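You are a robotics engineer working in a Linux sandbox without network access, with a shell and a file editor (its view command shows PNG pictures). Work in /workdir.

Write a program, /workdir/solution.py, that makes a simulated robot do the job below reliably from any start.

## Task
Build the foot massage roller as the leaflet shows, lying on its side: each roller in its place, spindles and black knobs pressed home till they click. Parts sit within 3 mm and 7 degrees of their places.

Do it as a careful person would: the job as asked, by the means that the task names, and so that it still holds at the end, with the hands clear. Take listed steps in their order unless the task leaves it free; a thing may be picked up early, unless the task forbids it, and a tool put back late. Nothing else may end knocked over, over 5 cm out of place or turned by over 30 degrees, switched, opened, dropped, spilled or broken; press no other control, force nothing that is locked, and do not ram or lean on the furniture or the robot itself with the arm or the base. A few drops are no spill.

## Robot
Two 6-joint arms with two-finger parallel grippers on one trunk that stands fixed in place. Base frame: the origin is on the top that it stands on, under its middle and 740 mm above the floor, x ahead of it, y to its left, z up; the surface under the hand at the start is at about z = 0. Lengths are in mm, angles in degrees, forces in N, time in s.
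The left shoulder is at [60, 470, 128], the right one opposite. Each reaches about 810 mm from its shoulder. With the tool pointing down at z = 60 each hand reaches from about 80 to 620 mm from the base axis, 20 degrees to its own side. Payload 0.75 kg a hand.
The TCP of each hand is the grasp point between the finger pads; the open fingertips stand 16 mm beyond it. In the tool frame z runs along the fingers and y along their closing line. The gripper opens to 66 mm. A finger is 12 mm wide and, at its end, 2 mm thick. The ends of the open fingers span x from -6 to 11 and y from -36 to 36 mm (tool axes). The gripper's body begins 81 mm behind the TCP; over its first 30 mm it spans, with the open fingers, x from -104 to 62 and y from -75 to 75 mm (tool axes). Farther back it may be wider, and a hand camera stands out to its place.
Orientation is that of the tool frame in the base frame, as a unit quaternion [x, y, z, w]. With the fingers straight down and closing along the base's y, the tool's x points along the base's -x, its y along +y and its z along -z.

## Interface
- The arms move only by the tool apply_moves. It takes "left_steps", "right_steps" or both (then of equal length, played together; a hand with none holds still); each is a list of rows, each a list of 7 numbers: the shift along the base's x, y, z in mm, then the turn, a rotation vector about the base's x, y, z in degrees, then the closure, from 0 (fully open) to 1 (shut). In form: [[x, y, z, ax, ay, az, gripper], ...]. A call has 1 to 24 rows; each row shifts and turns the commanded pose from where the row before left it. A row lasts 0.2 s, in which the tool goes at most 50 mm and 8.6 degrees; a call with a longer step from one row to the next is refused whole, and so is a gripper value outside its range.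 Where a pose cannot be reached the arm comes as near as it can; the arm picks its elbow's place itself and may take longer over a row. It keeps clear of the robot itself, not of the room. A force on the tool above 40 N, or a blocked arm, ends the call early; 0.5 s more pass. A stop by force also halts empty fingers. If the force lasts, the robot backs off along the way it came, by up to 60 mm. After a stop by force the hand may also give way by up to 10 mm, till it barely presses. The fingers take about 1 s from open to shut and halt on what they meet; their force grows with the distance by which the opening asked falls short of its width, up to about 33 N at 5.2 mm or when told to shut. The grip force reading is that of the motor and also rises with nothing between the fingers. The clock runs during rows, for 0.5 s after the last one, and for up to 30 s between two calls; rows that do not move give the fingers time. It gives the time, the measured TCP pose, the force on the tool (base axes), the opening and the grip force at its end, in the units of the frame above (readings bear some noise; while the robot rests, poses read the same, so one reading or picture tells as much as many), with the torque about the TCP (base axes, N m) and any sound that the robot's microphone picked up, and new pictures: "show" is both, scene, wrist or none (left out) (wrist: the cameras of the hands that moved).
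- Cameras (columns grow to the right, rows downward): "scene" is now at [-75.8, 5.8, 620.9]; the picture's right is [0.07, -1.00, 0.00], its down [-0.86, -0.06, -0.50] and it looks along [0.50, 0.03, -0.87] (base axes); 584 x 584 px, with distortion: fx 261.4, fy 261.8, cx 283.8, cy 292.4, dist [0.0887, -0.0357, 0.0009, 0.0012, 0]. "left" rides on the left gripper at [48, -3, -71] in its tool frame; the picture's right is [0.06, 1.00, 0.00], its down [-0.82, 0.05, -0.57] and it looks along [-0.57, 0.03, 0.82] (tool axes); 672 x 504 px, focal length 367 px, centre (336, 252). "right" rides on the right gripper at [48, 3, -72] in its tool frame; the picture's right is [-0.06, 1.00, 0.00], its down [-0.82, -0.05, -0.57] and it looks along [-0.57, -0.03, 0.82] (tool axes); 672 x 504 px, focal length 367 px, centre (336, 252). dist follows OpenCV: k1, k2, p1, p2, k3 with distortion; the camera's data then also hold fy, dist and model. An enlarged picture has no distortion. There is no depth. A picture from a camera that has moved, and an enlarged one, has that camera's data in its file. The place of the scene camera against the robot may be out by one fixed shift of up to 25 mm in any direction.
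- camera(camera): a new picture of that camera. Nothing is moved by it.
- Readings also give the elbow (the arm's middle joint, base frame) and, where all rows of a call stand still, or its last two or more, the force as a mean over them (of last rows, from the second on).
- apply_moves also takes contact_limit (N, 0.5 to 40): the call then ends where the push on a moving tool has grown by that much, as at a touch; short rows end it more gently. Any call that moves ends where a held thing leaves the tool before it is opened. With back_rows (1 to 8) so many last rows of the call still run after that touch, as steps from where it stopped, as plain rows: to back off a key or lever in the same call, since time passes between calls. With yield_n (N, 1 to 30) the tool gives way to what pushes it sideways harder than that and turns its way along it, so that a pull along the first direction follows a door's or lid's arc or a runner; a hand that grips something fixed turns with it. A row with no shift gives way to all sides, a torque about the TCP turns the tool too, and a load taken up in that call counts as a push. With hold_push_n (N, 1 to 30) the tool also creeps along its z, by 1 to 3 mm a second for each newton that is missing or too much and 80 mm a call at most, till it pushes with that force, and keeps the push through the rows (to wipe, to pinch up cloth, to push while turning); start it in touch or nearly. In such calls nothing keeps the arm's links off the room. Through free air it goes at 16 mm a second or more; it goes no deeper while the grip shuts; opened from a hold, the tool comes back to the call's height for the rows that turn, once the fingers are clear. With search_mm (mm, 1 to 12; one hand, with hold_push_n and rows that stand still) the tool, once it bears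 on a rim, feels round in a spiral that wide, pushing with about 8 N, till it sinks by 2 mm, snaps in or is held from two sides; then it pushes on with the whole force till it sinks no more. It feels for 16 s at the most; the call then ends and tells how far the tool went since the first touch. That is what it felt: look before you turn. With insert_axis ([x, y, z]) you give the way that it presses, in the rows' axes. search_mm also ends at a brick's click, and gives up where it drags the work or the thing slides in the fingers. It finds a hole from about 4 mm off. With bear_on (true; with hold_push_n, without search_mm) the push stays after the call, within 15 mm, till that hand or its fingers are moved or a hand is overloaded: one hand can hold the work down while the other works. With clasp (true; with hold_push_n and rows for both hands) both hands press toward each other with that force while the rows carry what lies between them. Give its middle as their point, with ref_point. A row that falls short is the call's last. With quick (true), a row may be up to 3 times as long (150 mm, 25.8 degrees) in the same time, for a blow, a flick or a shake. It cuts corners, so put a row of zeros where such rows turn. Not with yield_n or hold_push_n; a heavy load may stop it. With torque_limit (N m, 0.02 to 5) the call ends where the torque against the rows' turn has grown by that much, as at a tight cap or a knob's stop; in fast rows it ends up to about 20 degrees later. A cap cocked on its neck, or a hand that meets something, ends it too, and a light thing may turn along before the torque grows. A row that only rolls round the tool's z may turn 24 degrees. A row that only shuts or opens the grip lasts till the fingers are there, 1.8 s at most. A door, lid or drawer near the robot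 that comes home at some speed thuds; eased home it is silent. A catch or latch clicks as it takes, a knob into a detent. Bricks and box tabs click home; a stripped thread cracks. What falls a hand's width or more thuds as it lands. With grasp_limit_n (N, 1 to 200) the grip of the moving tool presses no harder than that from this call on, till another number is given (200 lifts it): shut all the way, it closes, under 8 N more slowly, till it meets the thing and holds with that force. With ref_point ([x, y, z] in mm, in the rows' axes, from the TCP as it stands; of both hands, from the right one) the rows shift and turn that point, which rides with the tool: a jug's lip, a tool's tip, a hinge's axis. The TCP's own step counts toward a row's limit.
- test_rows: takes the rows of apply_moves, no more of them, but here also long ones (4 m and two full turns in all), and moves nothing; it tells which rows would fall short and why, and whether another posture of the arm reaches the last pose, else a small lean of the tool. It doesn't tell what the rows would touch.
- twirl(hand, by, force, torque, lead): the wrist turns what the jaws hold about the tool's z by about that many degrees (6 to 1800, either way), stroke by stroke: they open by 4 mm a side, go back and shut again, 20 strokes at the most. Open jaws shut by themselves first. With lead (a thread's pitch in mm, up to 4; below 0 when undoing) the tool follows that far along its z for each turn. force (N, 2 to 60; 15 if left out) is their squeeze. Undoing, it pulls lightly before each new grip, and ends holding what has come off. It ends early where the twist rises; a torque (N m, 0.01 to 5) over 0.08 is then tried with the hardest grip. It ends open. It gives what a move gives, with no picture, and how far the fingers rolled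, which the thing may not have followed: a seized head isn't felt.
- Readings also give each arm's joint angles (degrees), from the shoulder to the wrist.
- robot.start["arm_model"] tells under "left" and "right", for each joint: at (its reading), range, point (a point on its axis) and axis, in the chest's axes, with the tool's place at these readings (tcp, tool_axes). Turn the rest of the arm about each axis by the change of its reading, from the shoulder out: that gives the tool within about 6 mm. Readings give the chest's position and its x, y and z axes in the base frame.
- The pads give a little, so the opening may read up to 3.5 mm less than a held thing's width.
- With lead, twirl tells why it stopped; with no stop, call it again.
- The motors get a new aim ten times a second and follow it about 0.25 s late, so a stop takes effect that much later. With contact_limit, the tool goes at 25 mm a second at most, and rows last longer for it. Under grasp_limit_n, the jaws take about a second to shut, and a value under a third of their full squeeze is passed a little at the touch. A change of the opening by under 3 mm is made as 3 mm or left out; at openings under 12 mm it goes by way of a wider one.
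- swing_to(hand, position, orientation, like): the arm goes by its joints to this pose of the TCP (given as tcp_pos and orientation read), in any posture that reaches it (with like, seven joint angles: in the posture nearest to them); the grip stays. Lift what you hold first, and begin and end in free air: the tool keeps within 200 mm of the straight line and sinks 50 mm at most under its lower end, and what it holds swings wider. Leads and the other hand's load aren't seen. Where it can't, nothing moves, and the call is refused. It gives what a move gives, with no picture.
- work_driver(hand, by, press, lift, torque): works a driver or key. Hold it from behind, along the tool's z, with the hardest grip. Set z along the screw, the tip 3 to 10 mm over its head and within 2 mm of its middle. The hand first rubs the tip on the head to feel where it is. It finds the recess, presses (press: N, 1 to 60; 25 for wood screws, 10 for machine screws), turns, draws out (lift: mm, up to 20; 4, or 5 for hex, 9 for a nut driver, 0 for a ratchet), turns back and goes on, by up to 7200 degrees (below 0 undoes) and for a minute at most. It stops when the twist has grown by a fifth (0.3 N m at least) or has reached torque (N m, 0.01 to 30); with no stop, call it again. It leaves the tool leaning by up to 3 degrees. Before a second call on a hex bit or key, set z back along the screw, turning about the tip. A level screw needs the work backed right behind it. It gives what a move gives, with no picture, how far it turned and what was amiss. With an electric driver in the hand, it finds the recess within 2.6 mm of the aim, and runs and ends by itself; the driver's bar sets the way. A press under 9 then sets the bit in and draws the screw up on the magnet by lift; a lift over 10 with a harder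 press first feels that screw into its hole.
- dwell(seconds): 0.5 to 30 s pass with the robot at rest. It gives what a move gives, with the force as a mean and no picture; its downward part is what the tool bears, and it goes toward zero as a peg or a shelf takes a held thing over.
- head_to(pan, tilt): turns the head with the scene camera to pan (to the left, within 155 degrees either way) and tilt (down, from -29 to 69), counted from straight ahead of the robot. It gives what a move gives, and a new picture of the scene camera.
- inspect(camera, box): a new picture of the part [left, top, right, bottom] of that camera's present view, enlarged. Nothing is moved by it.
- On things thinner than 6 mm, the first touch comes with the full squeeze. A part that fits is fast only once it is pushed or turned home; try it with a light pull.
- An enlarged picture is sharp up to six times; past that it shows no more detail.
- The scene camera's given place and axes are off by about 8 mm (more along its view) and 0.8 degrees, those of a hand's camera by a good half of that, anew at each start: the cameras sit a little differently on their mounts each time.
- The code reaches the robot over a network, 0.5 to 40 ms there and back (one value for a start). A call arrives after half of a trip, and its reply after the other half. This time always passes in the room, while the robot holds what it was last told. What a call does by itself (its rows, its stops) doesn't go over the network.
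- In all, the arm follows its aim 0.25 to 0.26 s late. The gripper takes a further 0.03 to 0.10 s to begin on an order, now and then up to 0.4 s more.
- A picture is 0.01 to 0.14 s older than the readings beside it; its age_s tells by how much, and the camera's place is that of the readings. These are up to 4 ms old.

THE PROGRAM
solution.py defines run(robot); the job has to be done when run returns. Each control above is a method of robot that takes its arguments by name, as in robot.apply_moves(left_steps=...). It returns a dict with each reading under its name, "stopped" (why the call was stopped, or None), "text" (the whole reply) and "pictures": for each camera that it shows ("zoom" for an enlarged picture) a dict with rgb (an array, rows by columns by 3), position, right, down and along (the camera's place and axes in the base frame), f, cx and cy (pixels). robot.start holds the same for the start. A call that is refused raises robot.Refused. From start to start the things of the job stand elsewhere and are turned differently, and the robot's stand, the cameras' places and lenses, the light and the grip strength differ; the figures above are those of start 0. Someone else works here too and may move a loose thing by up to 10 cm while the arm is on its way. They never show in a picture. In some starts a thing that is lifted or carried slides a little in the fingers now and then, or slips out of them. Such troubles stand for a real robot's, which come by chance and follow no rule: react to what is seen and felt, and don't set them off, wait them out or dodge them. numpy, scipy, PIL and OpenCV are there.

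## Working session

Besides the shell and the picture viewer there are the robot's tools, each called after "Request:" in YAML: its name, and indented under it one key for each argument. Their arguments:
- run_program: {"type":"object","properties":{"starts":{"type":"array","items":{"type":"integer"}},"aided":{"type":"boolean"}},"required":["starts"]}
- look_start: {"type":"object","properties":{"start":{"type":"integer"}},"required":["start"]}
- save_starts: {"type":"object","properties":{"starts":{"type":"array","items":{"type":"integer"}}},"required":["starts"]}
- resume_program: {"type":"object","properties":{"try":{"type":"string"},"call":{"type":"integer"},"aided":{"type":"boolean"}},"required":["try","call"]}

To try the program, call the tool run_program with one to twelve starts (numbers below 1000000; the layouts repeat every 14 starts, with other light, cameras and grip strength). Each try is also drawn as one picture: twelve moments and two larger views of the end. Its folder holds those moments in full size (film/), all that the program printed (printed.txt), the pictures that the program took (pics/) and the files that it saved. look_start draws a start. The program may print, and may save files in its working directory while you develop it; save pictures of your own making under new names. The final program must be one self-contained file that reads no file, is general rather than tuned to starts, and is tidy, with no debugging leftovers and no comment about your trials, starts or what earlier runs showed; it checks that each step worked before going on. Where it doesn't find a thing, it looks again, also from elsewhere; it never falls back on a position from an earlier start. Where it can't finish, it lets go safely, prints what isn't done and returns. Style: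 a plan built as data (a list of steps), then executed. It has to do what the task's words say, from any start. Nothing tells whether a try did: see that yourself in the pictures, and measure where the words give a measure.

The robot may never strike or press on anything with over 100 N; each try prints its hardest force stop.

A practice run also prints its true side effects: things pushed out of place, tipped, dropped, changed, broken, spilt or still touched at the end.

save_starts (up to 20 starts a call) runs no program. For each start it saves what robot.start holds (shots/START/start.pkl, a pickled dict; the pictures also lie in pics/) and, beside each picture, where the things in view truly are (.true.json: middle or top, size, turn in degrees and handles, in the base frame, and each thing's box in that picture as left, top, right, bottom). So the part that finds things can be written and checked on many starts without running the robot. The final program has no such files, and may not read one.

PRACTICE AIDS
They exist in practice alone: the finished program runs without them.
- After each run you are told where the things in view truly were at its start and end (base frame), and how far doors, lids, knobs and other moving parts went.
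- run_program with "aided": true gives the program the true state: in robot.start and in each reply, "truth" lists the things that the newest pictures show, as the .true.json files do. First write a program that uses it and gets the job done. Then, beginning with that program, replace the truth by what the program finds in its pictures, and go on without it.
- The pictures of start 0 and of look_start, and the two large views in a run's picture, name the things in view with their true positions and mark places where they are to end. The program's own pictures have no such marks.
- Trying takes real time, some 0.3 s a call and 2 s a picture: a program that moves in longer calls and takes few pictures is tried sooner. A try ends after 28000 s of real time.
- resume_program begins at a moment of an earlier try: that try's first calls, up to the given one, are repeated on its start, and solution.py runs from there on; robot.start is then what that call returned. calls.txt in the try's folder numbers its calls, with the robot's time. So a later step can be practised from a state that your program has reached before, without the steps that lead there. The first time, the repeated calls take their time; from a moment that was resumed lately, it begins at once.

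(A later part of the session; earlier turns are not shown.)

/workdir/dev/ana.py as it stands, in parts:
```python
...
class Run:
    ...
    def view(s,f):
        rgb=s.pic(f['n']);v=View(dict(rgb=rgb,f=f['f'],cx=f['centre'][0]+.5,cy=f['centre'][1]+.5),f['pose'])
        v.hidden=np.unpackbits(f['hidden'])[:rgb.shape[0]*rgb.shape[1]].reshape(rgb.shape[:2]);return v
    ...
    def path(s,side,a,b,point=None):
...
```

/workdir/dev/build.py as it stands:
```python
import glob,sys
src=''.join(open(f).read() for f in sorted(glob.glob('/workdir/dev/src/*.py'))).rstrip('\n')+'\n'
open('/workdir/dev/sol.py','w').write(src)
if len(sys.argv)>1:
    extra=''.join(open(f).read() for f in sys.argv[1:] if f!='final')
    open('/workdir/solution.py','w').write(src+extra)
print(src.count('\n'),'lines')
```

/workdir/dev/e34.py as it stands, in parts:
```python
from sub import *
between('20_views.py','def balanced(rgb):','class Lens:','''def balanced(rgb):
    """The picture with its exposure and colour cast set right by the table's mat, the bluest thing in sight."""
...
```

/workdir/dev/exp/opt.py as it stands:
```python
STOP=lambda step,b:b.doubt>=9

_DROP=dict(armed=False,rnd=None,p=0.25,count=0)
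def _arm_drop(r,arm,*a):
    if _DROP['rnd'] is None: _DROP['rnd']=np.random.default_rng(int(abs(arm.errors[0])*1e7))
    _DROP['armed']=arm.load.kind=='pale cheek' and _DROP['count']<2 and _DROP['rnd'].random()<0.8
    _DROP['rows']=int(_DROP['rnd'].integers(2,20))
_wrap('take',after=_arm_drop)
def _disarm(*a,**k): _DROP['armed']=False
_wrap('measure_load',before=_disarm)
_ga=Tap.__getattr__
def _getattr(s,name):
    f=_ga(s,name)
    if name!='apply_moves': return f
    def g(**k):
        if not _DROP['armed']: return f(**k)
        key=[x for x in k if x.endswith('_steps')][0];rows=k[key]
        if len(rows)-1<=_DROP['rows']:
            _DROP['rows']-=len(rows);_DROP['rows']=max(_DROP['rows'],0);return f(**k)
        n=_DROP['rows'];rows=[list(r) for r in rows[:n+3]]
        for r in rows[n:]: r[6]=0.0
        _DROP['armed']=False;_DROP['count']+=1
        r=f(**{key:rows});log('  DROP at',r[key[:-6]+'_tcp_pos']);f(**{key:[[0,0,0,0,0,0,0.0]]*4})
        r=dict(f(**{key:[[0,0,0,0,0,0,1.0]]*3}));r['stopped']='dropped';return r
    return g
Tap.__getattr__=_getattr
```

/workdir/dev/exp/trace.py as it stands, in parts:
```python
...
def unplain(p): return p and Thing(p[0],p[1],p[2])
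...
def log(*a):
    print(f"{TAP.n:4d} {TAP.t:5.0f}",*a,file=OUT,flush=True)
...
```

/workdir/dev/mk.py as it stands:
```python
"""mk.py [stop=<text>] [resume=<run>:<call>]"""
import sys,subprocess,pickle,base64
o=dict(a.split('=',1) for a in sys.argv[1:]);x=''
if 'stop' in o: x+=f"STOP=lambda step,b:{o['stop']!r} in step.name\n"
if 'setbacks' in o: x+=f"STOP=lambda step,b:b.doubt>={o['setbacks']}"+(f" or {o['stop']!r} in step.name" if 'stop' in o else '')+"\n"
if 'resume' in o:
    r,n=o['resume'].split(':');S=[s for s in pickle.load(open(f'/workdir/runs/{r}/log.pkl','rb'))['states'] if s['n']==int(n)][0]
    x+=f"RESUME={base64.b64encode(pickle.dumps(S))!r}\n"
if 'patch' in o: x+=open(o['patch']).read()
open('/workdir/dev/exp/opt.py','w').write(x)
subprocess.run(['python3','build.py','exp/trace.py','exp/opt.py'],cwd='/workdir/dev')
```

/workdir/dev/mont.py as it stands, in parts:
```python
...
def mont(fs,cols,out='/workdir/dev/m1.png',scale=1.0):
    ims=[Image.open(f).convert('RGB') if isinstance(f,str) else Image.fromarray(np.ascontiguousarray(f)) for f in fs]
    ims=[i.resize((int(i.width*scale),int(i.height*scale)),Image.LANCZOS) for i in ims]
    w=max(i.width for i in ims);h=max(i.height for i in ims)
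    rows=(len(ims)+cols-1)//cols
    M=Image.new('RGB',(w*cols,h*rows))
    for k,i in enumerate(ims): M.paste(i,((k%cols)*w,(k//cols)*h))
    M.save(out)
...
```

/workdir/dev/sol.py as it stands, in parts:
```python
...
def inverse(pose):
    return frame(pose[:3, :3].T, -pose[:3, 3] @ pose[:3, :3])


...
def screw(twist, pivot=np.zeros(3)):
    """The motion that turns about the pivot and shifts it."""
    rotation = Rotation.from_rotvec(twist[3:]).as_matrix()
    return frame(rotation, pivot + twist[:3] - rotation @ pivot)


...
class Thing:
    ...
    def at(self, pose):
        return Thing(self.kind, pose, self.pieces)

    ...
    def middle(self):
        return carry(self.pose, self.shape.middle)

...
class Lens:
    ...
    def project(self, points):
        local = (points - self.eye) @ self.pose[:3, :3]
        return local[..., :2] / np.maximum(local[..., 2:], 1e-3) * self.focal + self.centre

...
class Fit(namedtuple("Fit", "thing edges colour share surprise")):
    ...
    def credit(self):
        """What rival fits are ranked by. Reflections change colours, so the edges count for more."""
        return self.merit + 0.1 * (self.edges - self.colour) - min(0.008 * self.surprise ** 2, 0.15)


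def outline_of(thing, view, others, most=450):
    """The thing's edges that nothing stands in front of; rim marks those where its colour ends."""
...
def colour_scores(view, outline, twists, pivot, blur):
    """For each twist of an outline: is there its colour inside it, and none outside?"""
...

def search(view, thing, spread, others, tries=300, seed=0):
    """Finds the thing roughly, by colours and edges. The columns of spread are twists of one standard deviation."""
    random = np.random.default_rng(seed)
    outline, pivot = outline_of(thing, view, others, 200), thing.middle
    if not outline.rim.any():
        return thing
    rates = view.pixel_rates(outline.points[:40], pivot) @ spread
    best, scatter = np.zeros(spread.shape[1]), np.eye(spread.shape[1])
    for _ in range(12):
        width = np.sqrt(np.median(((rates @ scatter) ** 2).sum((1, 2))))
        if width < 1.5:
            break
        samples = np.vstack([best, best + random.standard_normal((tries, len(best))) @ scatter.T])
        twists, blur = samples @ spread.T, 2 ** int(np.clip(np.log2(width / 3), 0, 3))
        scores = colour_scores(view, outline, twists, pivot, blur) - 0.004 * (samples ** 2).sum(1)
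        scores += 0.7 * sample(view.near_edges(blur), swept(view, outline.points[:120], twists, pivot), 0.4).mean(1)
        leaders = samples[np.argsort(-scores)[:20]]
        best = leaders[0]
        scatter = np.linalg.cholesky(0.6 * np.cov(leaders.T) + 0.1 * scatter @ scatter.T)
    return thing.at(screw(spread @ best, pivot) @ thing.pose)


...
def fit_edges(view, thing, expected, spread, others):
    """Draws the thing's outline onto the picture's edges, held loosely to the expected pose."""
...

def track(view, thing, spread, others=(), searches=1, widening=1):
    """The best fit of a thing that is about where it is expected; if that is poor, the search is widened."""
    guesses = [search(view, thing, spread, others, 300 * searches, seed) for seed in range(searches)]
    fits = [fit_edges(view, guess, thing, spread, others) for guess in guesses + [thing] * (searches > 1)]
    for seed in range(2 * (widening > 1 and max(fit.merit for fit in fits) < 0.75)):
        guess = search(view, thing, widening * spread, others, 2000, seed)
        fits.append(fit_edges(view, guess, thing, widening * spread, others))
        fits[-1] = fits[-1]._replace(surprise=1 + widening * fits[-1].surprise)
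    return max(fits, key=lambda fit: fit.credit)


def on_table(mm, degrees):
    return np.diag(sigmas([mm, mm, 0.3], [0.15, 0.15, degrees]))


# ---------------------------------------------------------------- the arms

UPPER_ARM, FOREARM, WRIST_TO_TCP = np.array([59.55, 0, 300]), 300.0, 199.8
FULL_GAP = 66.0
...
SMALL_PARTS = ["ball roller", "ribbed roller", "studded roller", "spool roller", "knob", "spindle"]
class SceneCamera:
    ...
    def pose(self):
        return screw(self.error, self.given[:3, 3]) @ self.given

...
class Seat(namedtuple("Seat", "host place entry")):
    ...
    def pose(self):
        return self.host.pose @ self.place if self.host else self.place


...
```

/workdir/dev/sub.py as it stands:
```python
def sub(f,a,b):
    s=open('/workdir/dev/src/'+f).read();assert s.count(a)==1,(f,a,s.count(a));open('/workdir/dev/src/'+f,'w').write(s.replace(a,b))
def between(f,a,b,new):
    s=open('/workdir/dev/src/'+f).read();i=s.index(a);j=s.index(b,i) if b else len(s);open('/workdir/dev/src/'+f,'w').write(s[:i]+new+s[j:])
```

View /workdir/dev/m1.png

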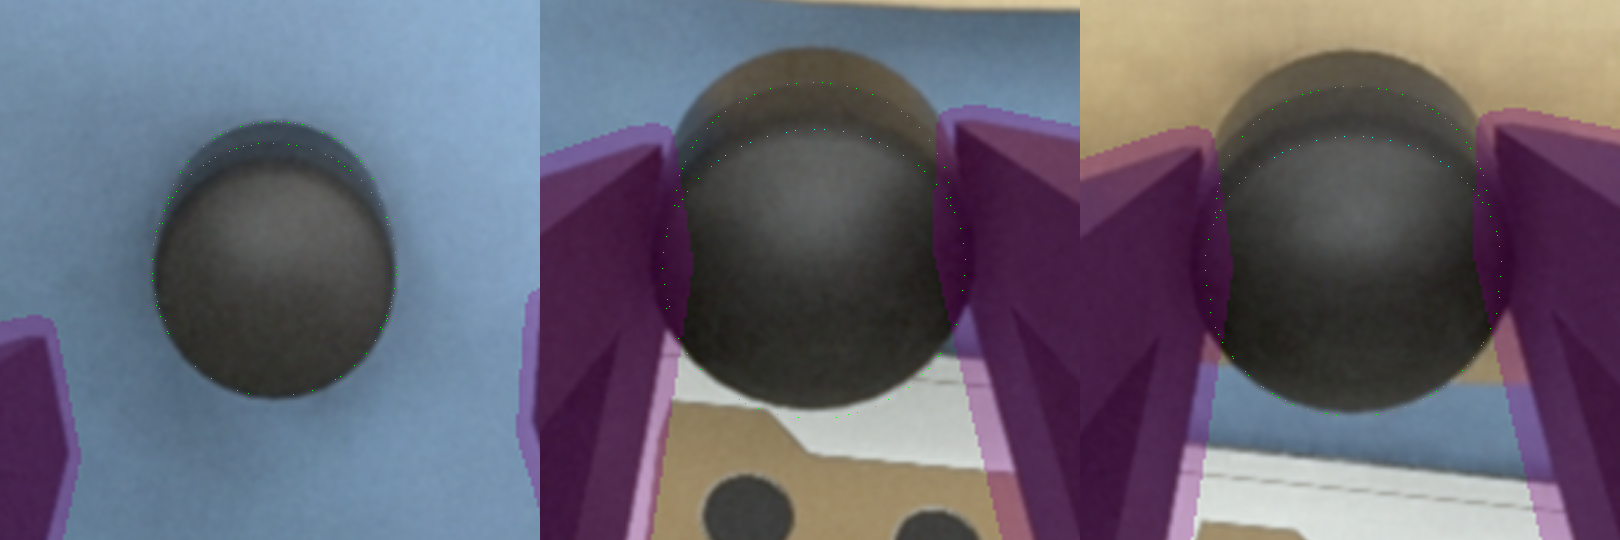

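```bash
cd /workdir/dev; sed -n '/^class Turned/,/^class Board/p' src/10_shapes.py; grep -n '"knob"' src/10_shapes.py; cat exp/trace.py | sed -n 1,200p | grep -n "fits" ; cat > t59.py <<'E'
from ana import *
import sol
R=Run('051_start120')
for n in (980,984):
    f=[f for f in R.fits if f['n']==n and f['who'] in('measure_load',)][0]
    print(f.keys())
    v=R.view(f);E=unplain(f['thing']);oth=[unplain(o) for o in f['others']]
    if n==980: E0=E;H0=f['pose']
    else: E=E0.at(f['pose']@inverse(H0)@E0.pose)
    for g in [search(v,E,f['spread'],oth,900,s) for s in range(3)]+[E]:
        fit=fit_edges(v,g,E,f['spread'],oth)
        print(n,np.round([fit.edges,fit.colour,fit.surprise,fit.credit],2),(fit.thing.middle-E.middle).round(1))
E
python3 t59.py
```

```text
class Turned(Shape):
    """A solid of revolution: profile lists (z, radius), rims its sharp edges; bumps may stand out from it."""

    def __init__(self, colour, profile, rims, bore=0.0, bumps=0.0):
        profile = np.array(profile, float)
        self.z, self.radius = profile.T
        self.bore, self.bumps, height = bore, bumps, self.z[-1]
        creases = [ring(radius, z, 0.7) for z, radius in rims]
        circles = [(self.radius_at(z) + bumps, z) for z in span(0, height, 1.5)]
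        circles += [(r, height) for r in span(0, self.radius[-1], 1.5)]
        circles += [(r, 0) for r in span(0, self.radius[0], 1.5)]
        skin = np.vstack([ring(r, z, 1.5)[0] for r, z in circles])
        super().__init__(colour, skin, creases, [0, 0, height])
        lengths = np.r_[0, np.cumsum(np.linalg.norm(np.diff(profile, axis=0), axis=1))]
        steps = span(0, lengths[-1], lengths[-1] / 500)
        wall = np.c_[np.interp(steps, lengths, self.z), np.interp(steps, lengths, self.radius)]
        slopes = cv2.GaussianBlur(np.gradient(wall, axis=0), (1, 0), 0, sigmaY=7, borderType=cv2.BORDER_REPLICATE)
        normals = unit(slopes[:, ::-1] * [-1, 1])
        telling = (abs(np.gradient(normals[:, 0])) > 1e-4) | (np.arange(len(wall)) % 14 == 0)  # few where it is straight
        self.wall, self.wall_normals = wall[telling], normals[telling]

    def radius_at(self, z):
        return np.interp(z, self.z, self.radius, left=-1, right=-1)

    def contains(self, points):
        radius = np.hypot(points[..., 0], points[..., 1])
        return (radius >= self.bore) & (radius < self.radius_at(points[..., 2]))

    def edges(self, eye):
        """The sharp edges, and the lines along which the view grazes the wall."""
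        (z, radius), (up, out) = self.wall.T, self.wall_normals.T
        cosine = (radius * out + (z - eye[2]) * up) / (np.hypot(*eye[:2]) * out + 1e-9)
        grazed = np.flatnonzero((abs(cosine) < 1) & (self.bumps == 0))
        angles = np.arctan2(eye[1], eye[0]) + np.outer([1, -1], np.arccos(cosine[grazed])).ravel()
        outward, both = np.c_[np.cos(angles), np.sin(angles)], np.tile(grazed, 2)
        points, normals = super().edges(eye)
        return (np.vstack([points, np.c_[outward * radius[both, None], z[both]]]),
                np.vstack([normals, np.c_[outward * out[both, None], up[both]]]))


class Roller(Turned):
    def __init__(self, colour, height, radius, bumps=0.0):
        rims = [(0, radius(0)), (height, radius(height)), (1, -5.6), (height - 1, -5.6)]
        super().__init__(colour, [(z, radius(z)) for z in span(0, height, 0.5)], rims, 5.6, bumps)


class Board(Shape):
115:    "knob": Turned("black", [(0, 12)] + [(10 + 9 * np.sin(a) ** 0.9, 12 * np.cos(a) ** 0.9) for a in span(0, 1.5, 0.1)],
95:    finally: pickle.dump(dict(calls=TAP.calls,fits=FITS,states=STATES),open('log.pkl','wb'))
dict_keys(['n', 'who', 'pose', 'f', 'centre', 'hidden', 'thing', 'fit', 'spread', 'others', 'score'])
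980 [0.61 0.53 1.94 0.54] [ 5.3  0.4 -1.8]
980 [0.63 0.55 2.01 0.56] [ 5.4  0.5 -2.4]
980 [0.59 0.52 1.99 0.53] [ 5.3  0.5 -2.3]
980 [0.24 0.33 0.3  0.28] [ 0.4  0.2 -0.2]
dict_keys(['n', 'who', 'pose', 'f', 'centre', 'hidden', 'thing', 'fit', 'spread', 'others', 'score'])
984 [0.7  0.73 1.18 0.7 ] [ 3.5  0.3 -0.5]
984 [0.69 0.73 1.17 0.7 ] [ 3.5  0.3 -0.5]
984 [0.69 0.72 1.16 0.69] [ 3.5  0.3 -0.4]
984 [0.52 0.07 0.47 0.34] [-0.6 -0.1 -0.1]
```

```bash
cd /workdir/dev; sed -n 115,117p src/10_shapes.py; cat > t59.py <<'E'
from ana import *
import sol
R=Run('051_start120');ims=[]
rng=np.random.default_rng(0)
for n in (980,984):
    f=[f for f in R.fits if f['n']==n and f['who'] in('measure_load',)][0]
    v=R.view(f);E=unplain(f['thing']);oth=[unplain(o) for o in f['others']]
    if n==980: E0=E;H0=f['pose']
    else: E=E0.at(f['pose']@inverse(H0)@E0.pose)
    S=f['spread']*2;L=[]
    for k in range(60):
        g=E.at(screw(S@rng.standard_normal(6)*0.7,E.middle)@E.pose)
        L.append(fit_edges(v,g,E,S,oth))
    L.sort(key=lambda x:-x.edges)
    for fit in L[:5]: print(n,np.round([fit.edges,fit.colour,fit.surprise,fit.credit],2),(fit.thing.middle-E.middle).round(1),fit.thing.pose[:3,2].round(2))
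    for T in (L[0].thing,E):
        c=v.project(T.middle[None])[0].astype(int)
        im=cv2.resize(np.uint8((v.image*1.8).clip(0,255)),None,fx=3,fy=3)
        for p in v.project(outline_of(T,v,[]).points): cv2.circle(im,tuple(((p+.5)*3).astype(int)),1,(0,255,0),-1)
        c=np.clip(c,80,9999)*3
        ims.append(im[c[1]-240:c[1]+240,c[0]-240:c[0]+240].copy())
mont(ims,4,'m1.png')
E
python3 t59.py
```

```text
    "knob": Turned("black", [(0, 12)] + [(10 + 9 * np.sin(a) ** 0.9, 12 * np.cos(a) ** 0.9) for a in span(0, 1.5, 0.1)],
                   [(0, 12), (0, -5.5), (10, 12)]),
}
980 [0.99 0.47 0.64 0.78] [0.6 0.2 3.4] [-0.04  0.    1.  ]
980 [0.99 0.47 0.64 0.78] [0.6 0.2 3.4] [-0.04  0.    1.  ]
980 [0.99 0.31 0.65 0.72] [0.6 0.2 3.5] [-0.04 -0.    1.  ]
980 [0.98 0.44 0.64 0.76] [0.6 0.2 3.4] [-0.04  0.    1.  ]
980 [0.98 0.46 0.64 0.77] [0.6 0.2 3.4] [-0.04  0.    1.  ]
984 [1.   0.52 0.6  0.8 ] [0.5 0.2 3.4] [-0.08  0.01  1.  ]
984 [1.   0.53 0.6  0.81] [0.5 0.2 3.3] [-0.08  0.01  1.  ]
984 [1.   0.53 0.6  0.81] [0.5 0.2 3.4] [-0.08  0.01  1.  ]
984 [1.   0.57 0.61 0.82] [0.5 0.2 3.4] [-0.08  0.01  1.  ]
984 [1.   0.53 0.6  0.81] [0.5 0.2 3.4] [-0.08  0.01  1.  ]
```

View /workdir/dev/m1.png

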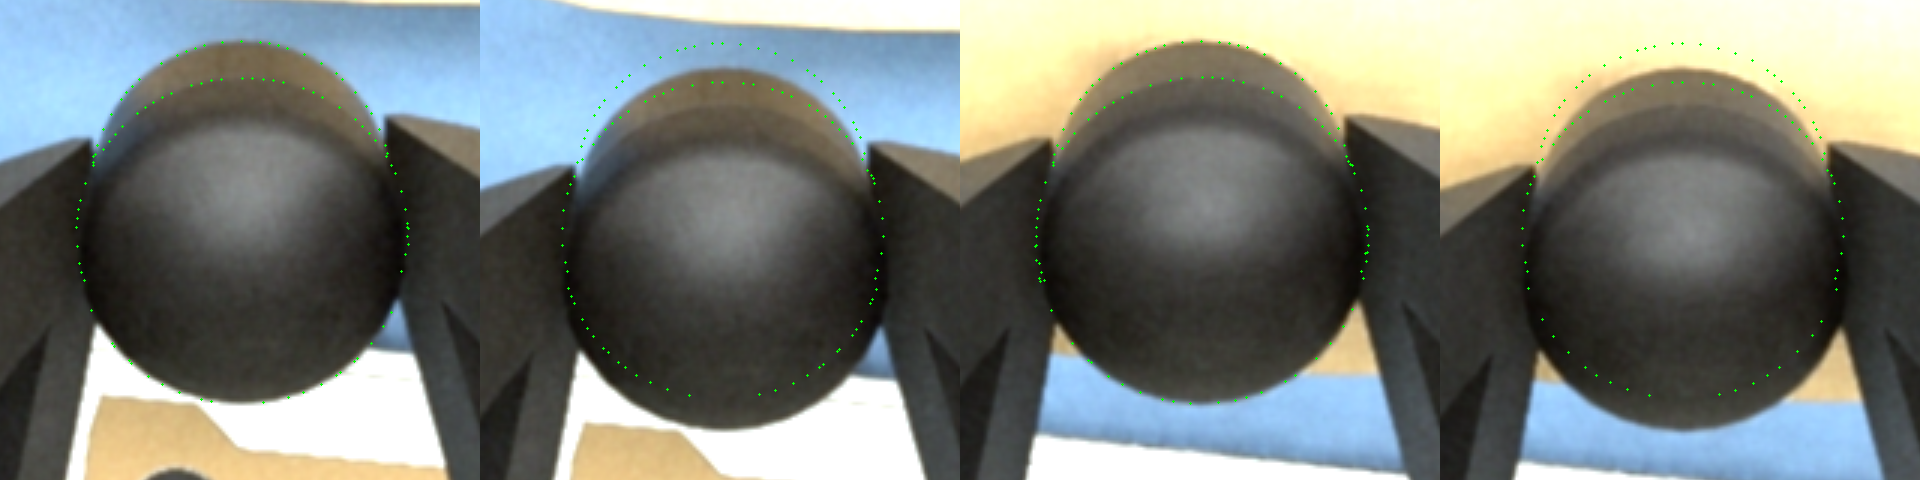

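```bash
cd /workdir/dev; python3 - <<'E'
from sub import *
sub('20_views.py','''def search(view, thing, spread, others, tries=300, seed=0):''','''def search(view, thing, spread, others, tries=300, seed=0, colour_weight=1):''')
sub('20_views.py','''scores = colour_scores(view, outline, twists, pivot, blur) - 0.004''','''scores = colour_weight * colour_scores(view, outline, twists, pivot, blur) - 0.004''')
E
python3 build.py; cat > t60.py <<'E'
from ana import *
import sol,time
rows=[]
for d in sorted(glob.glob('/workdir/runs/04[0-4]_start*')+glob.glob('/workdir/runs/05*_start*')):
    if not os.path.exists(d+'/log.pkl'): continue
    try: R=Run(d)
    except Exception as e: continue
    for f in R.fits:
        if f['who'] in('measure_load',) and f['thing'][0]=='knob' or (f['who'] in ('measure_load','spot','measure_piece') and f['thing'][0] not in('spindle',) and 0.3<f['score'][0]<0.7):
            if f['score'][0]>0.8: rows.append((d[14:],f['n'],f['who'],f['thing'][0],f['score'][0],None));continue
            try: v=R.view(f)
            except Exception: continue
            E=unplain(f['thing']);oth=[unplain(o) for o in f['others']];S=f['spread'];T=unplain(f['fit'])
            old=fit_edges(v,T,E,S,oth)
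            new=[fit_edges(v,search(v,E,S,oth,900,s,0),E,S,oth) for s in range(3)]
            rows.append((d[14:],f['n'],f['who'],E.kind,f['score'][0],(old.edges,old.credit),[(x.edges,x.credit,np.linalg.norm(x.thing.middle-T.middle)) for x in new]))
pickle.dump(rows,open('t60.pkl','wb'))
print(len(rows),sum(r[5] is not None for r in rows))
for r in rows:
    if r[5] and any(x[1]>r[5][1] and x[2]>1 for x in r[6]): print(r[:4],np.round(r[5],2),np.round(r[6],2).tolist())
E
sed -i '1a import os' t60.py; timeout 570 python3 t60.py
```

```text
2258 lines
836 370
('040_start42', 833, 'measure_load', 'knob') [0.96 0.71] [[0.96, 0.74, 6.02], [0.96, 0.74, 6.03], [0.96, 0.73, 6.01]]
('040_start43', 552, 'measure_load', 'studded roller') [0.66 0.75] [[0.87, 0.87, 1.33], [0.8, 0.79, 3.25], [0.8, 0.8, 2.76]]
('040_start52', 305, 'measure_load', 'ball roller') [0.58 0.62] [[0.58, 0.57, 2.57], [0.59, 0.57, 2.61], [0.65, 0.65, 1.58]]
('041_start55', 878, 'measure_piece', 'knob') [0.61 0.61] [[0.86, 0.66, 2.63], [0.86, 0.67, 2.63], [0.86, 0.66, 2.63]]
('042_start64', 474, 'measure_load', 'studded roller') [0.5  0.63] [[0.86, 0.86, 3.41], [0.86, 0.86, 3.4], [0.86, 0.87, 3.44]]
('042_start64', 477, 'measure_load', 'studded roller') [0.54 0.68] [[0.54, 0.68, 1.06], [0.55, 0.68, 1.12], [0.54, 0.68, 1.09]]
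('044_start86', 475, 'spot', 'ribbed roller') [0.63 0.75] [[0.63, 0.75, 1.06], [0.64, 0.75, 0.33], [0.62, 0.74, 1.28]]
('044_start92', 351, 'measure_load', 'ball roller') [0.65 0.74] [[0.63, 0.74, 1.29], [0.64, 0.75, 1.29], [0.62, 0.73, 1.26]]
('044_start94', 611, 'measure_load', 'ball roller') [0.61 0.69] [[0.92, 0.82, 3.43], [0.92, 0.83, 3.43], [0.92, 0.83, 3.43]]
('051_start113', 921, 'measure_load', 'knob') [0.97 0.89] [[0.97, 0.89, 1.16], [0.98, 0.89, 1.17], [0.97, 0.9, 1.18]]
('051_start120', 980, 'measure_load', 'knob') [0.67 0.59] [[0.87, 0.66, 4.43], [0.84, 0.64, 4.39], [0.98, 0.75, 7.35]]
('051_start122', 359, 'spot', 'ball roller') [0.44 0.35] [[0.45, 0.36, 3.05], [0.45, 0.35, 3.1], [0.43, 0.34, 2.76]]
```

```bash
cd /workdir/dev; cat > t61.py <<'E'
from ana import *
ims=[]
for name,n,who in (('040_start42',833,'measure_load'),('041_start55',878,'measure_piece')):
    R=Run(name);f=[f for f in R.fits if f['n']==n and f['who']==who][0]
    v=R.view(f);E=unplain(f['thing']);oth=[unplain(o) for o in f['others']];S=f['spread'];T=unplain(f['fit'])
    for fit in (fit_edges(v,T,E,S,oth),fit_edges(v,search(v,E,S,oth,900,0,0),E,S,oth)):
        print(n,np.round([fit.edges,fit.colour,fit.surprise,fit.credit],2),(fit.thing.middle-E.middle).round(1),fit.thing.pose[:3,2].round(2),f['score'])
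        T=fit.thing;c=v.project(T.middle[None])[0].astype(int)
        im=cv2.resize(np.uint8((v.image*1.8).clip(0,255)),None,fx=3,fy=3)
        for p in v.project(outline_of(T,v,[]).points): cv2.circle(im,tuple(((p+.5)*3).astype(int)),1,(0,255,0),-1)
        c=np.clip(c,80,9999)*3
        ims.append(im[c[1]-240:c[1]+240,c[0]-240:c[0]+240].copy())
mont(ims,4,'m1.png')
E
python3 t61.py; awk '$1>=828 && $1<=850' /workdir/runs/040_start42/trace.txt | grep -v settled| cut -c1-150
```

```text
833 [0.96 0.35 0.13 0.71] [-0.1 -0.2  0.3] [0.01 0.01 1.  ] (np.float64(0.7578918800056602), np.float64(0.8380322266708721), np.float64(0.6029411764705882), np.float64(5.160547751717974))
833 [0.96 0.41 0.06 0.74] [-0. -0. -0.] [0.01 0.01 1.  ] (np.float64(0.7578918800056602), np.float64(0.8380322266708721), np.float64(0.6029411764705882), np.float64(5.160547751717974))
878 [0.61 0.73 2.54 0.61] [-1.   2.9  0.2] [-0. -0.  1.] (np.float64(0.6420398142757641), np.float64(0.7525742442108864), np.float64(0.9885057471264368), np.float64(2.5484752658205547))
878 [0.86 0.38 1.04 0.66] [0.8 0.9 0.1] [-0. -0.  1.] (np.float64(0.6420398142757641), np.float64(0.7525742442108864), np.float64(0.9885057471264368), np.float64(2.5484752658205547))
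 832  1205      dip 8.0 [250.9 -23.7 144.5] F2.7
 832  1205    enter True miss[ 0.3  0.3  4.6  0.5 -0.4  0.1] F2.7
 833  1205     measure_load knob e0.76 c0.84 s0.60 d[ 1.9  3.9 -4.1][-13.    6.3   0. ]
 836  1208    lowered miss[-0.2  1.  -0.9  1.8 -1.7 -0.1] F2.2 J[68.  12.3 88.3 -3.4 60.6  2.4]
 845  1218     measure_piece knob e0.88 c0.34 s1.00 d[0.8 0.1 0.2][-0. -0. -0.]
 845  1218   survey 3 missing {} lying [] cheek [247.1   0.3  -0.2] pieces 19
 845  1218 STEP pressing home knob 3 (cpu 118 mem 237)
 849  1225     measure_host dark cheek e0.90 c0.93 s0.38 d[ 0.5  0.4 -0.6][-0.   0.1  0.1]
 849  1225     measure_piece knob e0.76 c0.52 s1.00 d[ 0.4 -0.2  0. ][ 0. -0. -0.]
```

View /workdir/dev/m1.png

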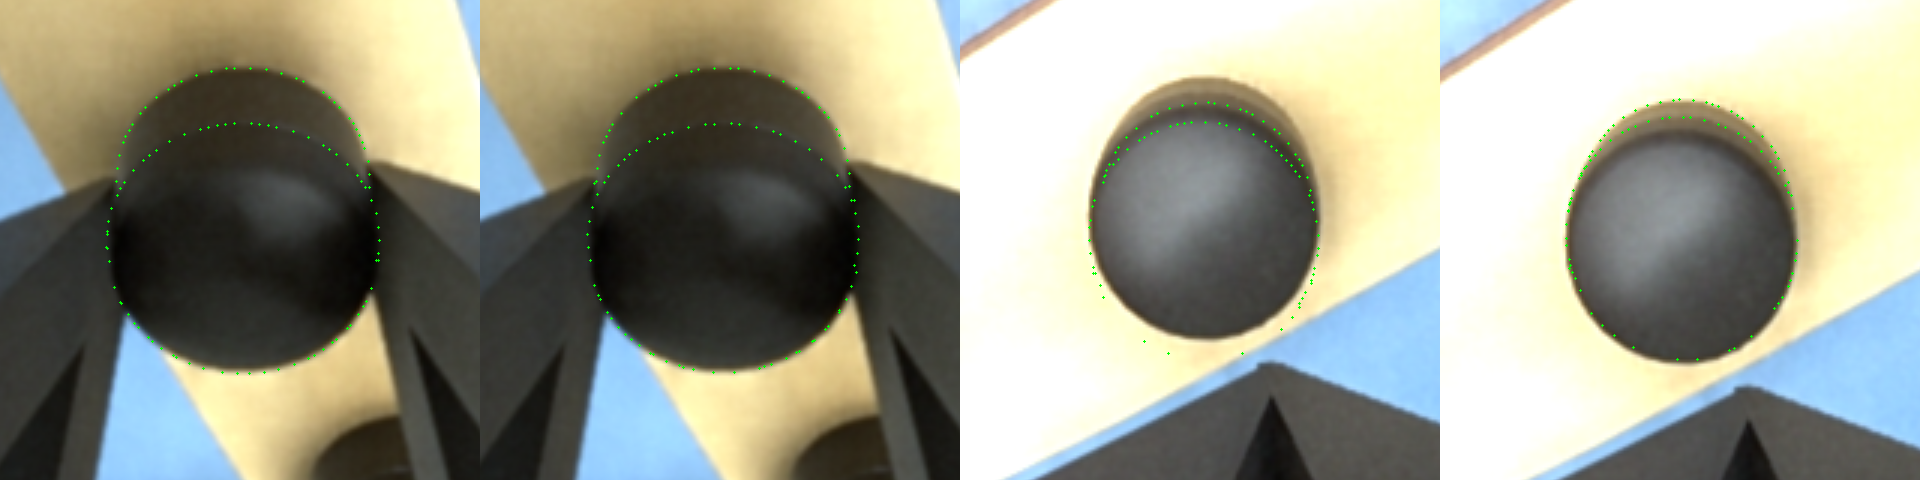

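```bash
cd /workdir/dev; cp sol.py sol_old.py; python3 - <<'E'
from sub import *
between('20_views.py','def track(','def on_table','''def track(view, thing, spread, others=(), searches=1, widening=1):
    """The best fit of a thing that is about where it is expected.

    If that is poor, the search goes by the edges alone, and then it is widened.
    """
    guesses = [search(view, thing, spread, others, 300 * searches, seed) for seed in range(searches)]
    fits = [fit_edges(view, guess, thing, spread, others) for guess in guesses + [thing] * (searches > 1)]
    for seed in range(2 * (searches - 1)):
        if max(fit.edges for fit in fits) < 0.88 and thing.kind in SMALL_PARTS:
            fits.append(fit_edges(view, search(view, thing, spread, others, 900, seed, 0), thing, spread, others))
    for seed in range(2 * (widening > 1 and max(fit.merit for fit in fits) < 0.75)):
        guess = search(view, thing, widening * spread, others, 2000, seed)
        fits.append(fit_edges(view, guess, thing, widening * spread, others))
        fits[-1] = fits[-1]._replace(surprise=1 + widening * fits[-1].surprise)
    return max(fits, key=lambda fit: fit.credit)


''')
sub('20_views.py','''        return self.merit + 0.1 * (self.edges - self.colour) - min(0.008 * self.surprise ** 2, 0.15)''','''        gloss = 0.25 if self.thing.kind == "knob" else 0.1
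        return self.merit + gloss * (self.edges - self.colour) - min(0.008 * self.surprise ** 2, 0.15)''')
E
grep -n "SMALL_PARTS" src/*.py | head -3; python3 build.py; cat > t62.py <<'E'
from ana import *
import os,time,random
random.seed(1);tot=0;t0=time.time()
D=sorted(glob.glob('/workdir/runs/04[34]_start*')+glob.glob('/workdir/runs/051_start*'))[int(sys.argv[1])::2]
for d in D:
    R=Run(d)
    for f in R.fits:
        if f['who'] in ('measure_load','spot','measure_piece') and f['thing'][0] in SMALL_PARTS and f['score'][0]<0.88 and (f['thing'][0]=='knob' or random.random()<0.25):
            if f['thing'][0]=='spindle' and f['who']=='measure_load': continue
            try: v=R.view(f)
            except Exception: continue
            E=unplain(f['thing']);oth=[unplain(o) for o in f['others']];S=f['spread'];T=unplain(f['fit'])
            g=track(v,E,S,oth,2 if f['who']=='spot' else 3,2.5 if f['who']=='spot' else 3 if E.kind=='spindle' else 1);tot+=1
            m=np.linalg.norm(g.thing.middle-T.middle)
            if m>1.5 and (g.merit>0.4 or sum(f['score'][:2])>0.8): print(d[14:],f['n'],f['who'],E.kind,np.round(f['score'][:2],2),np.round([g.edges,g.colour],2),round(m,1),flush=True)
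print(tot,time.time()-t0)
E
(timeout 560 python3 t62.py 0 > o0.txt & timeout 560 python3 t62.py 1 > o1.txt; wait); cat o0.txt o1.txt
```

```text
src/20_views.py:269:        if max(fit.edges for fit in fits) < 0.88 and thing.kind in SMALL_PARTS:
src/40_survey.py:5:SMALL_PARTS = ["ball roller", "ribbed roller", "studded roller", "spool roller", "knob", "spindle"]
src/40_survey.py:227:    for kind in LARGE_THINGS + SMALL_PARTS:
2265 lines
044_start84 225 measure_piece spindle [0.57 0.53] [0.02 0.  ] 49.7
044_start84 257 measure_piece spindle [0.29 0.55] [0.24 0.31] 38.6
044_start84 257 measure_piece spindle [0.48 0.41] [0.02 0.  ] 43.0
044_start86 214 measure_piece spindle [0.43 0.43] [0.24 0.25] 46.2
044_start86 283 measure_piece spindle [0.34 0.48] [0.06 0.  ] 29.4
044_start86 283 measure_piece spindle [0.39 0.47] [0.06 0.  ] 35.8
044_start88 188 spot spindle [0.26 0.5 ] [0.57 0.64] 9.9
044_start88 197 spot spindle [0.28 0.41] [0.61 0.7 ] 11.1
044_start88 219 measure_piece spindle [0.58 0.55] [0. 0.] 22.6
044_start92 150 measure_piece spindle [0.4  0.54] [0. 0.] 21.7
044_start92 201 measure_piece spindle [0.29 0.55] [0. 0.] 44.0
051_start120 84 spot knob [0.78 0.63] [0.88 0.6 ] 1.7
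051_start120 980 measure_load knob [0.62 0.52] [0.98 0.43] 7.3
051_start122 359 spot ball roller [0.44 0.3 ] [0.9  0.54] 8.3
051_start122 960 spot knob [0.69 0.81] [0.87 0.88] 2.8
421 175.604576587677
044_start85 204 measure_piece spindle [0.41 0.45] [0.19 0.01] 31.5
044_start87 121 measure_piece spindle [0.45 0.41] [0.02 0.  ] 43.4
044_start87 194 measure_piece spindle [0.37 0.47] [0.01 0.  ] 35.0
044_start87 283 measure_piece spindle [0.41 0.41] [0.03 0.  ] 43.1
044_start87 283 measure_piece spindle [0.58 0.47] [0.01 0.  ] 46.1
044_start89 74 measure_piece spindle [0.75 0.68] [0.2  0.31] 43.4
044_start89 96 measure_piece spindle [0.74 0.69] [0.39 0.39] 40.8
044_start89 98 measure_piece spindle [0.77 0.69] [0.21 0.24] 42.2
044_start89 98 measure_piece spindle [0.8  0.78] [0.47 0.53] 36.7
044_start89 188 measure_piece spindle [0.46 0.52] [0.43 0.44] 32.1
044_start89 241 measure_piece spindle [0.53 0.35] [0.25 0.37] 17.1
044_start89 652 measure_load ball roller [0.45 0.85] [0.48 0.88] 1.6
044_start91 245 measure_piece spindle [0.42 0.5 ] [0.27 0.37] 6.0
044_start93 295 measure_piece spindle [0.39 0.42] [0.04 0.  ] 28.7
051_start125 413 measure_piece spindle [0.55 0.8 ] [0.84 0.67] 11.1
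051_start125 419 measure_piece spindle [0.52 0.79] [0.72 0.7 ] 7.2
051_start125 422 measure_piece spindle [0.5  0.78] [0.85 0.66] 12.3
368 159.96193647384644
```

```bash
cd /workdir/dev; cp -r src src_bak4; python3 mk.py setbacks=8; grep -c "DROP" ../solution.py
```

```text
2265 lines
0
```

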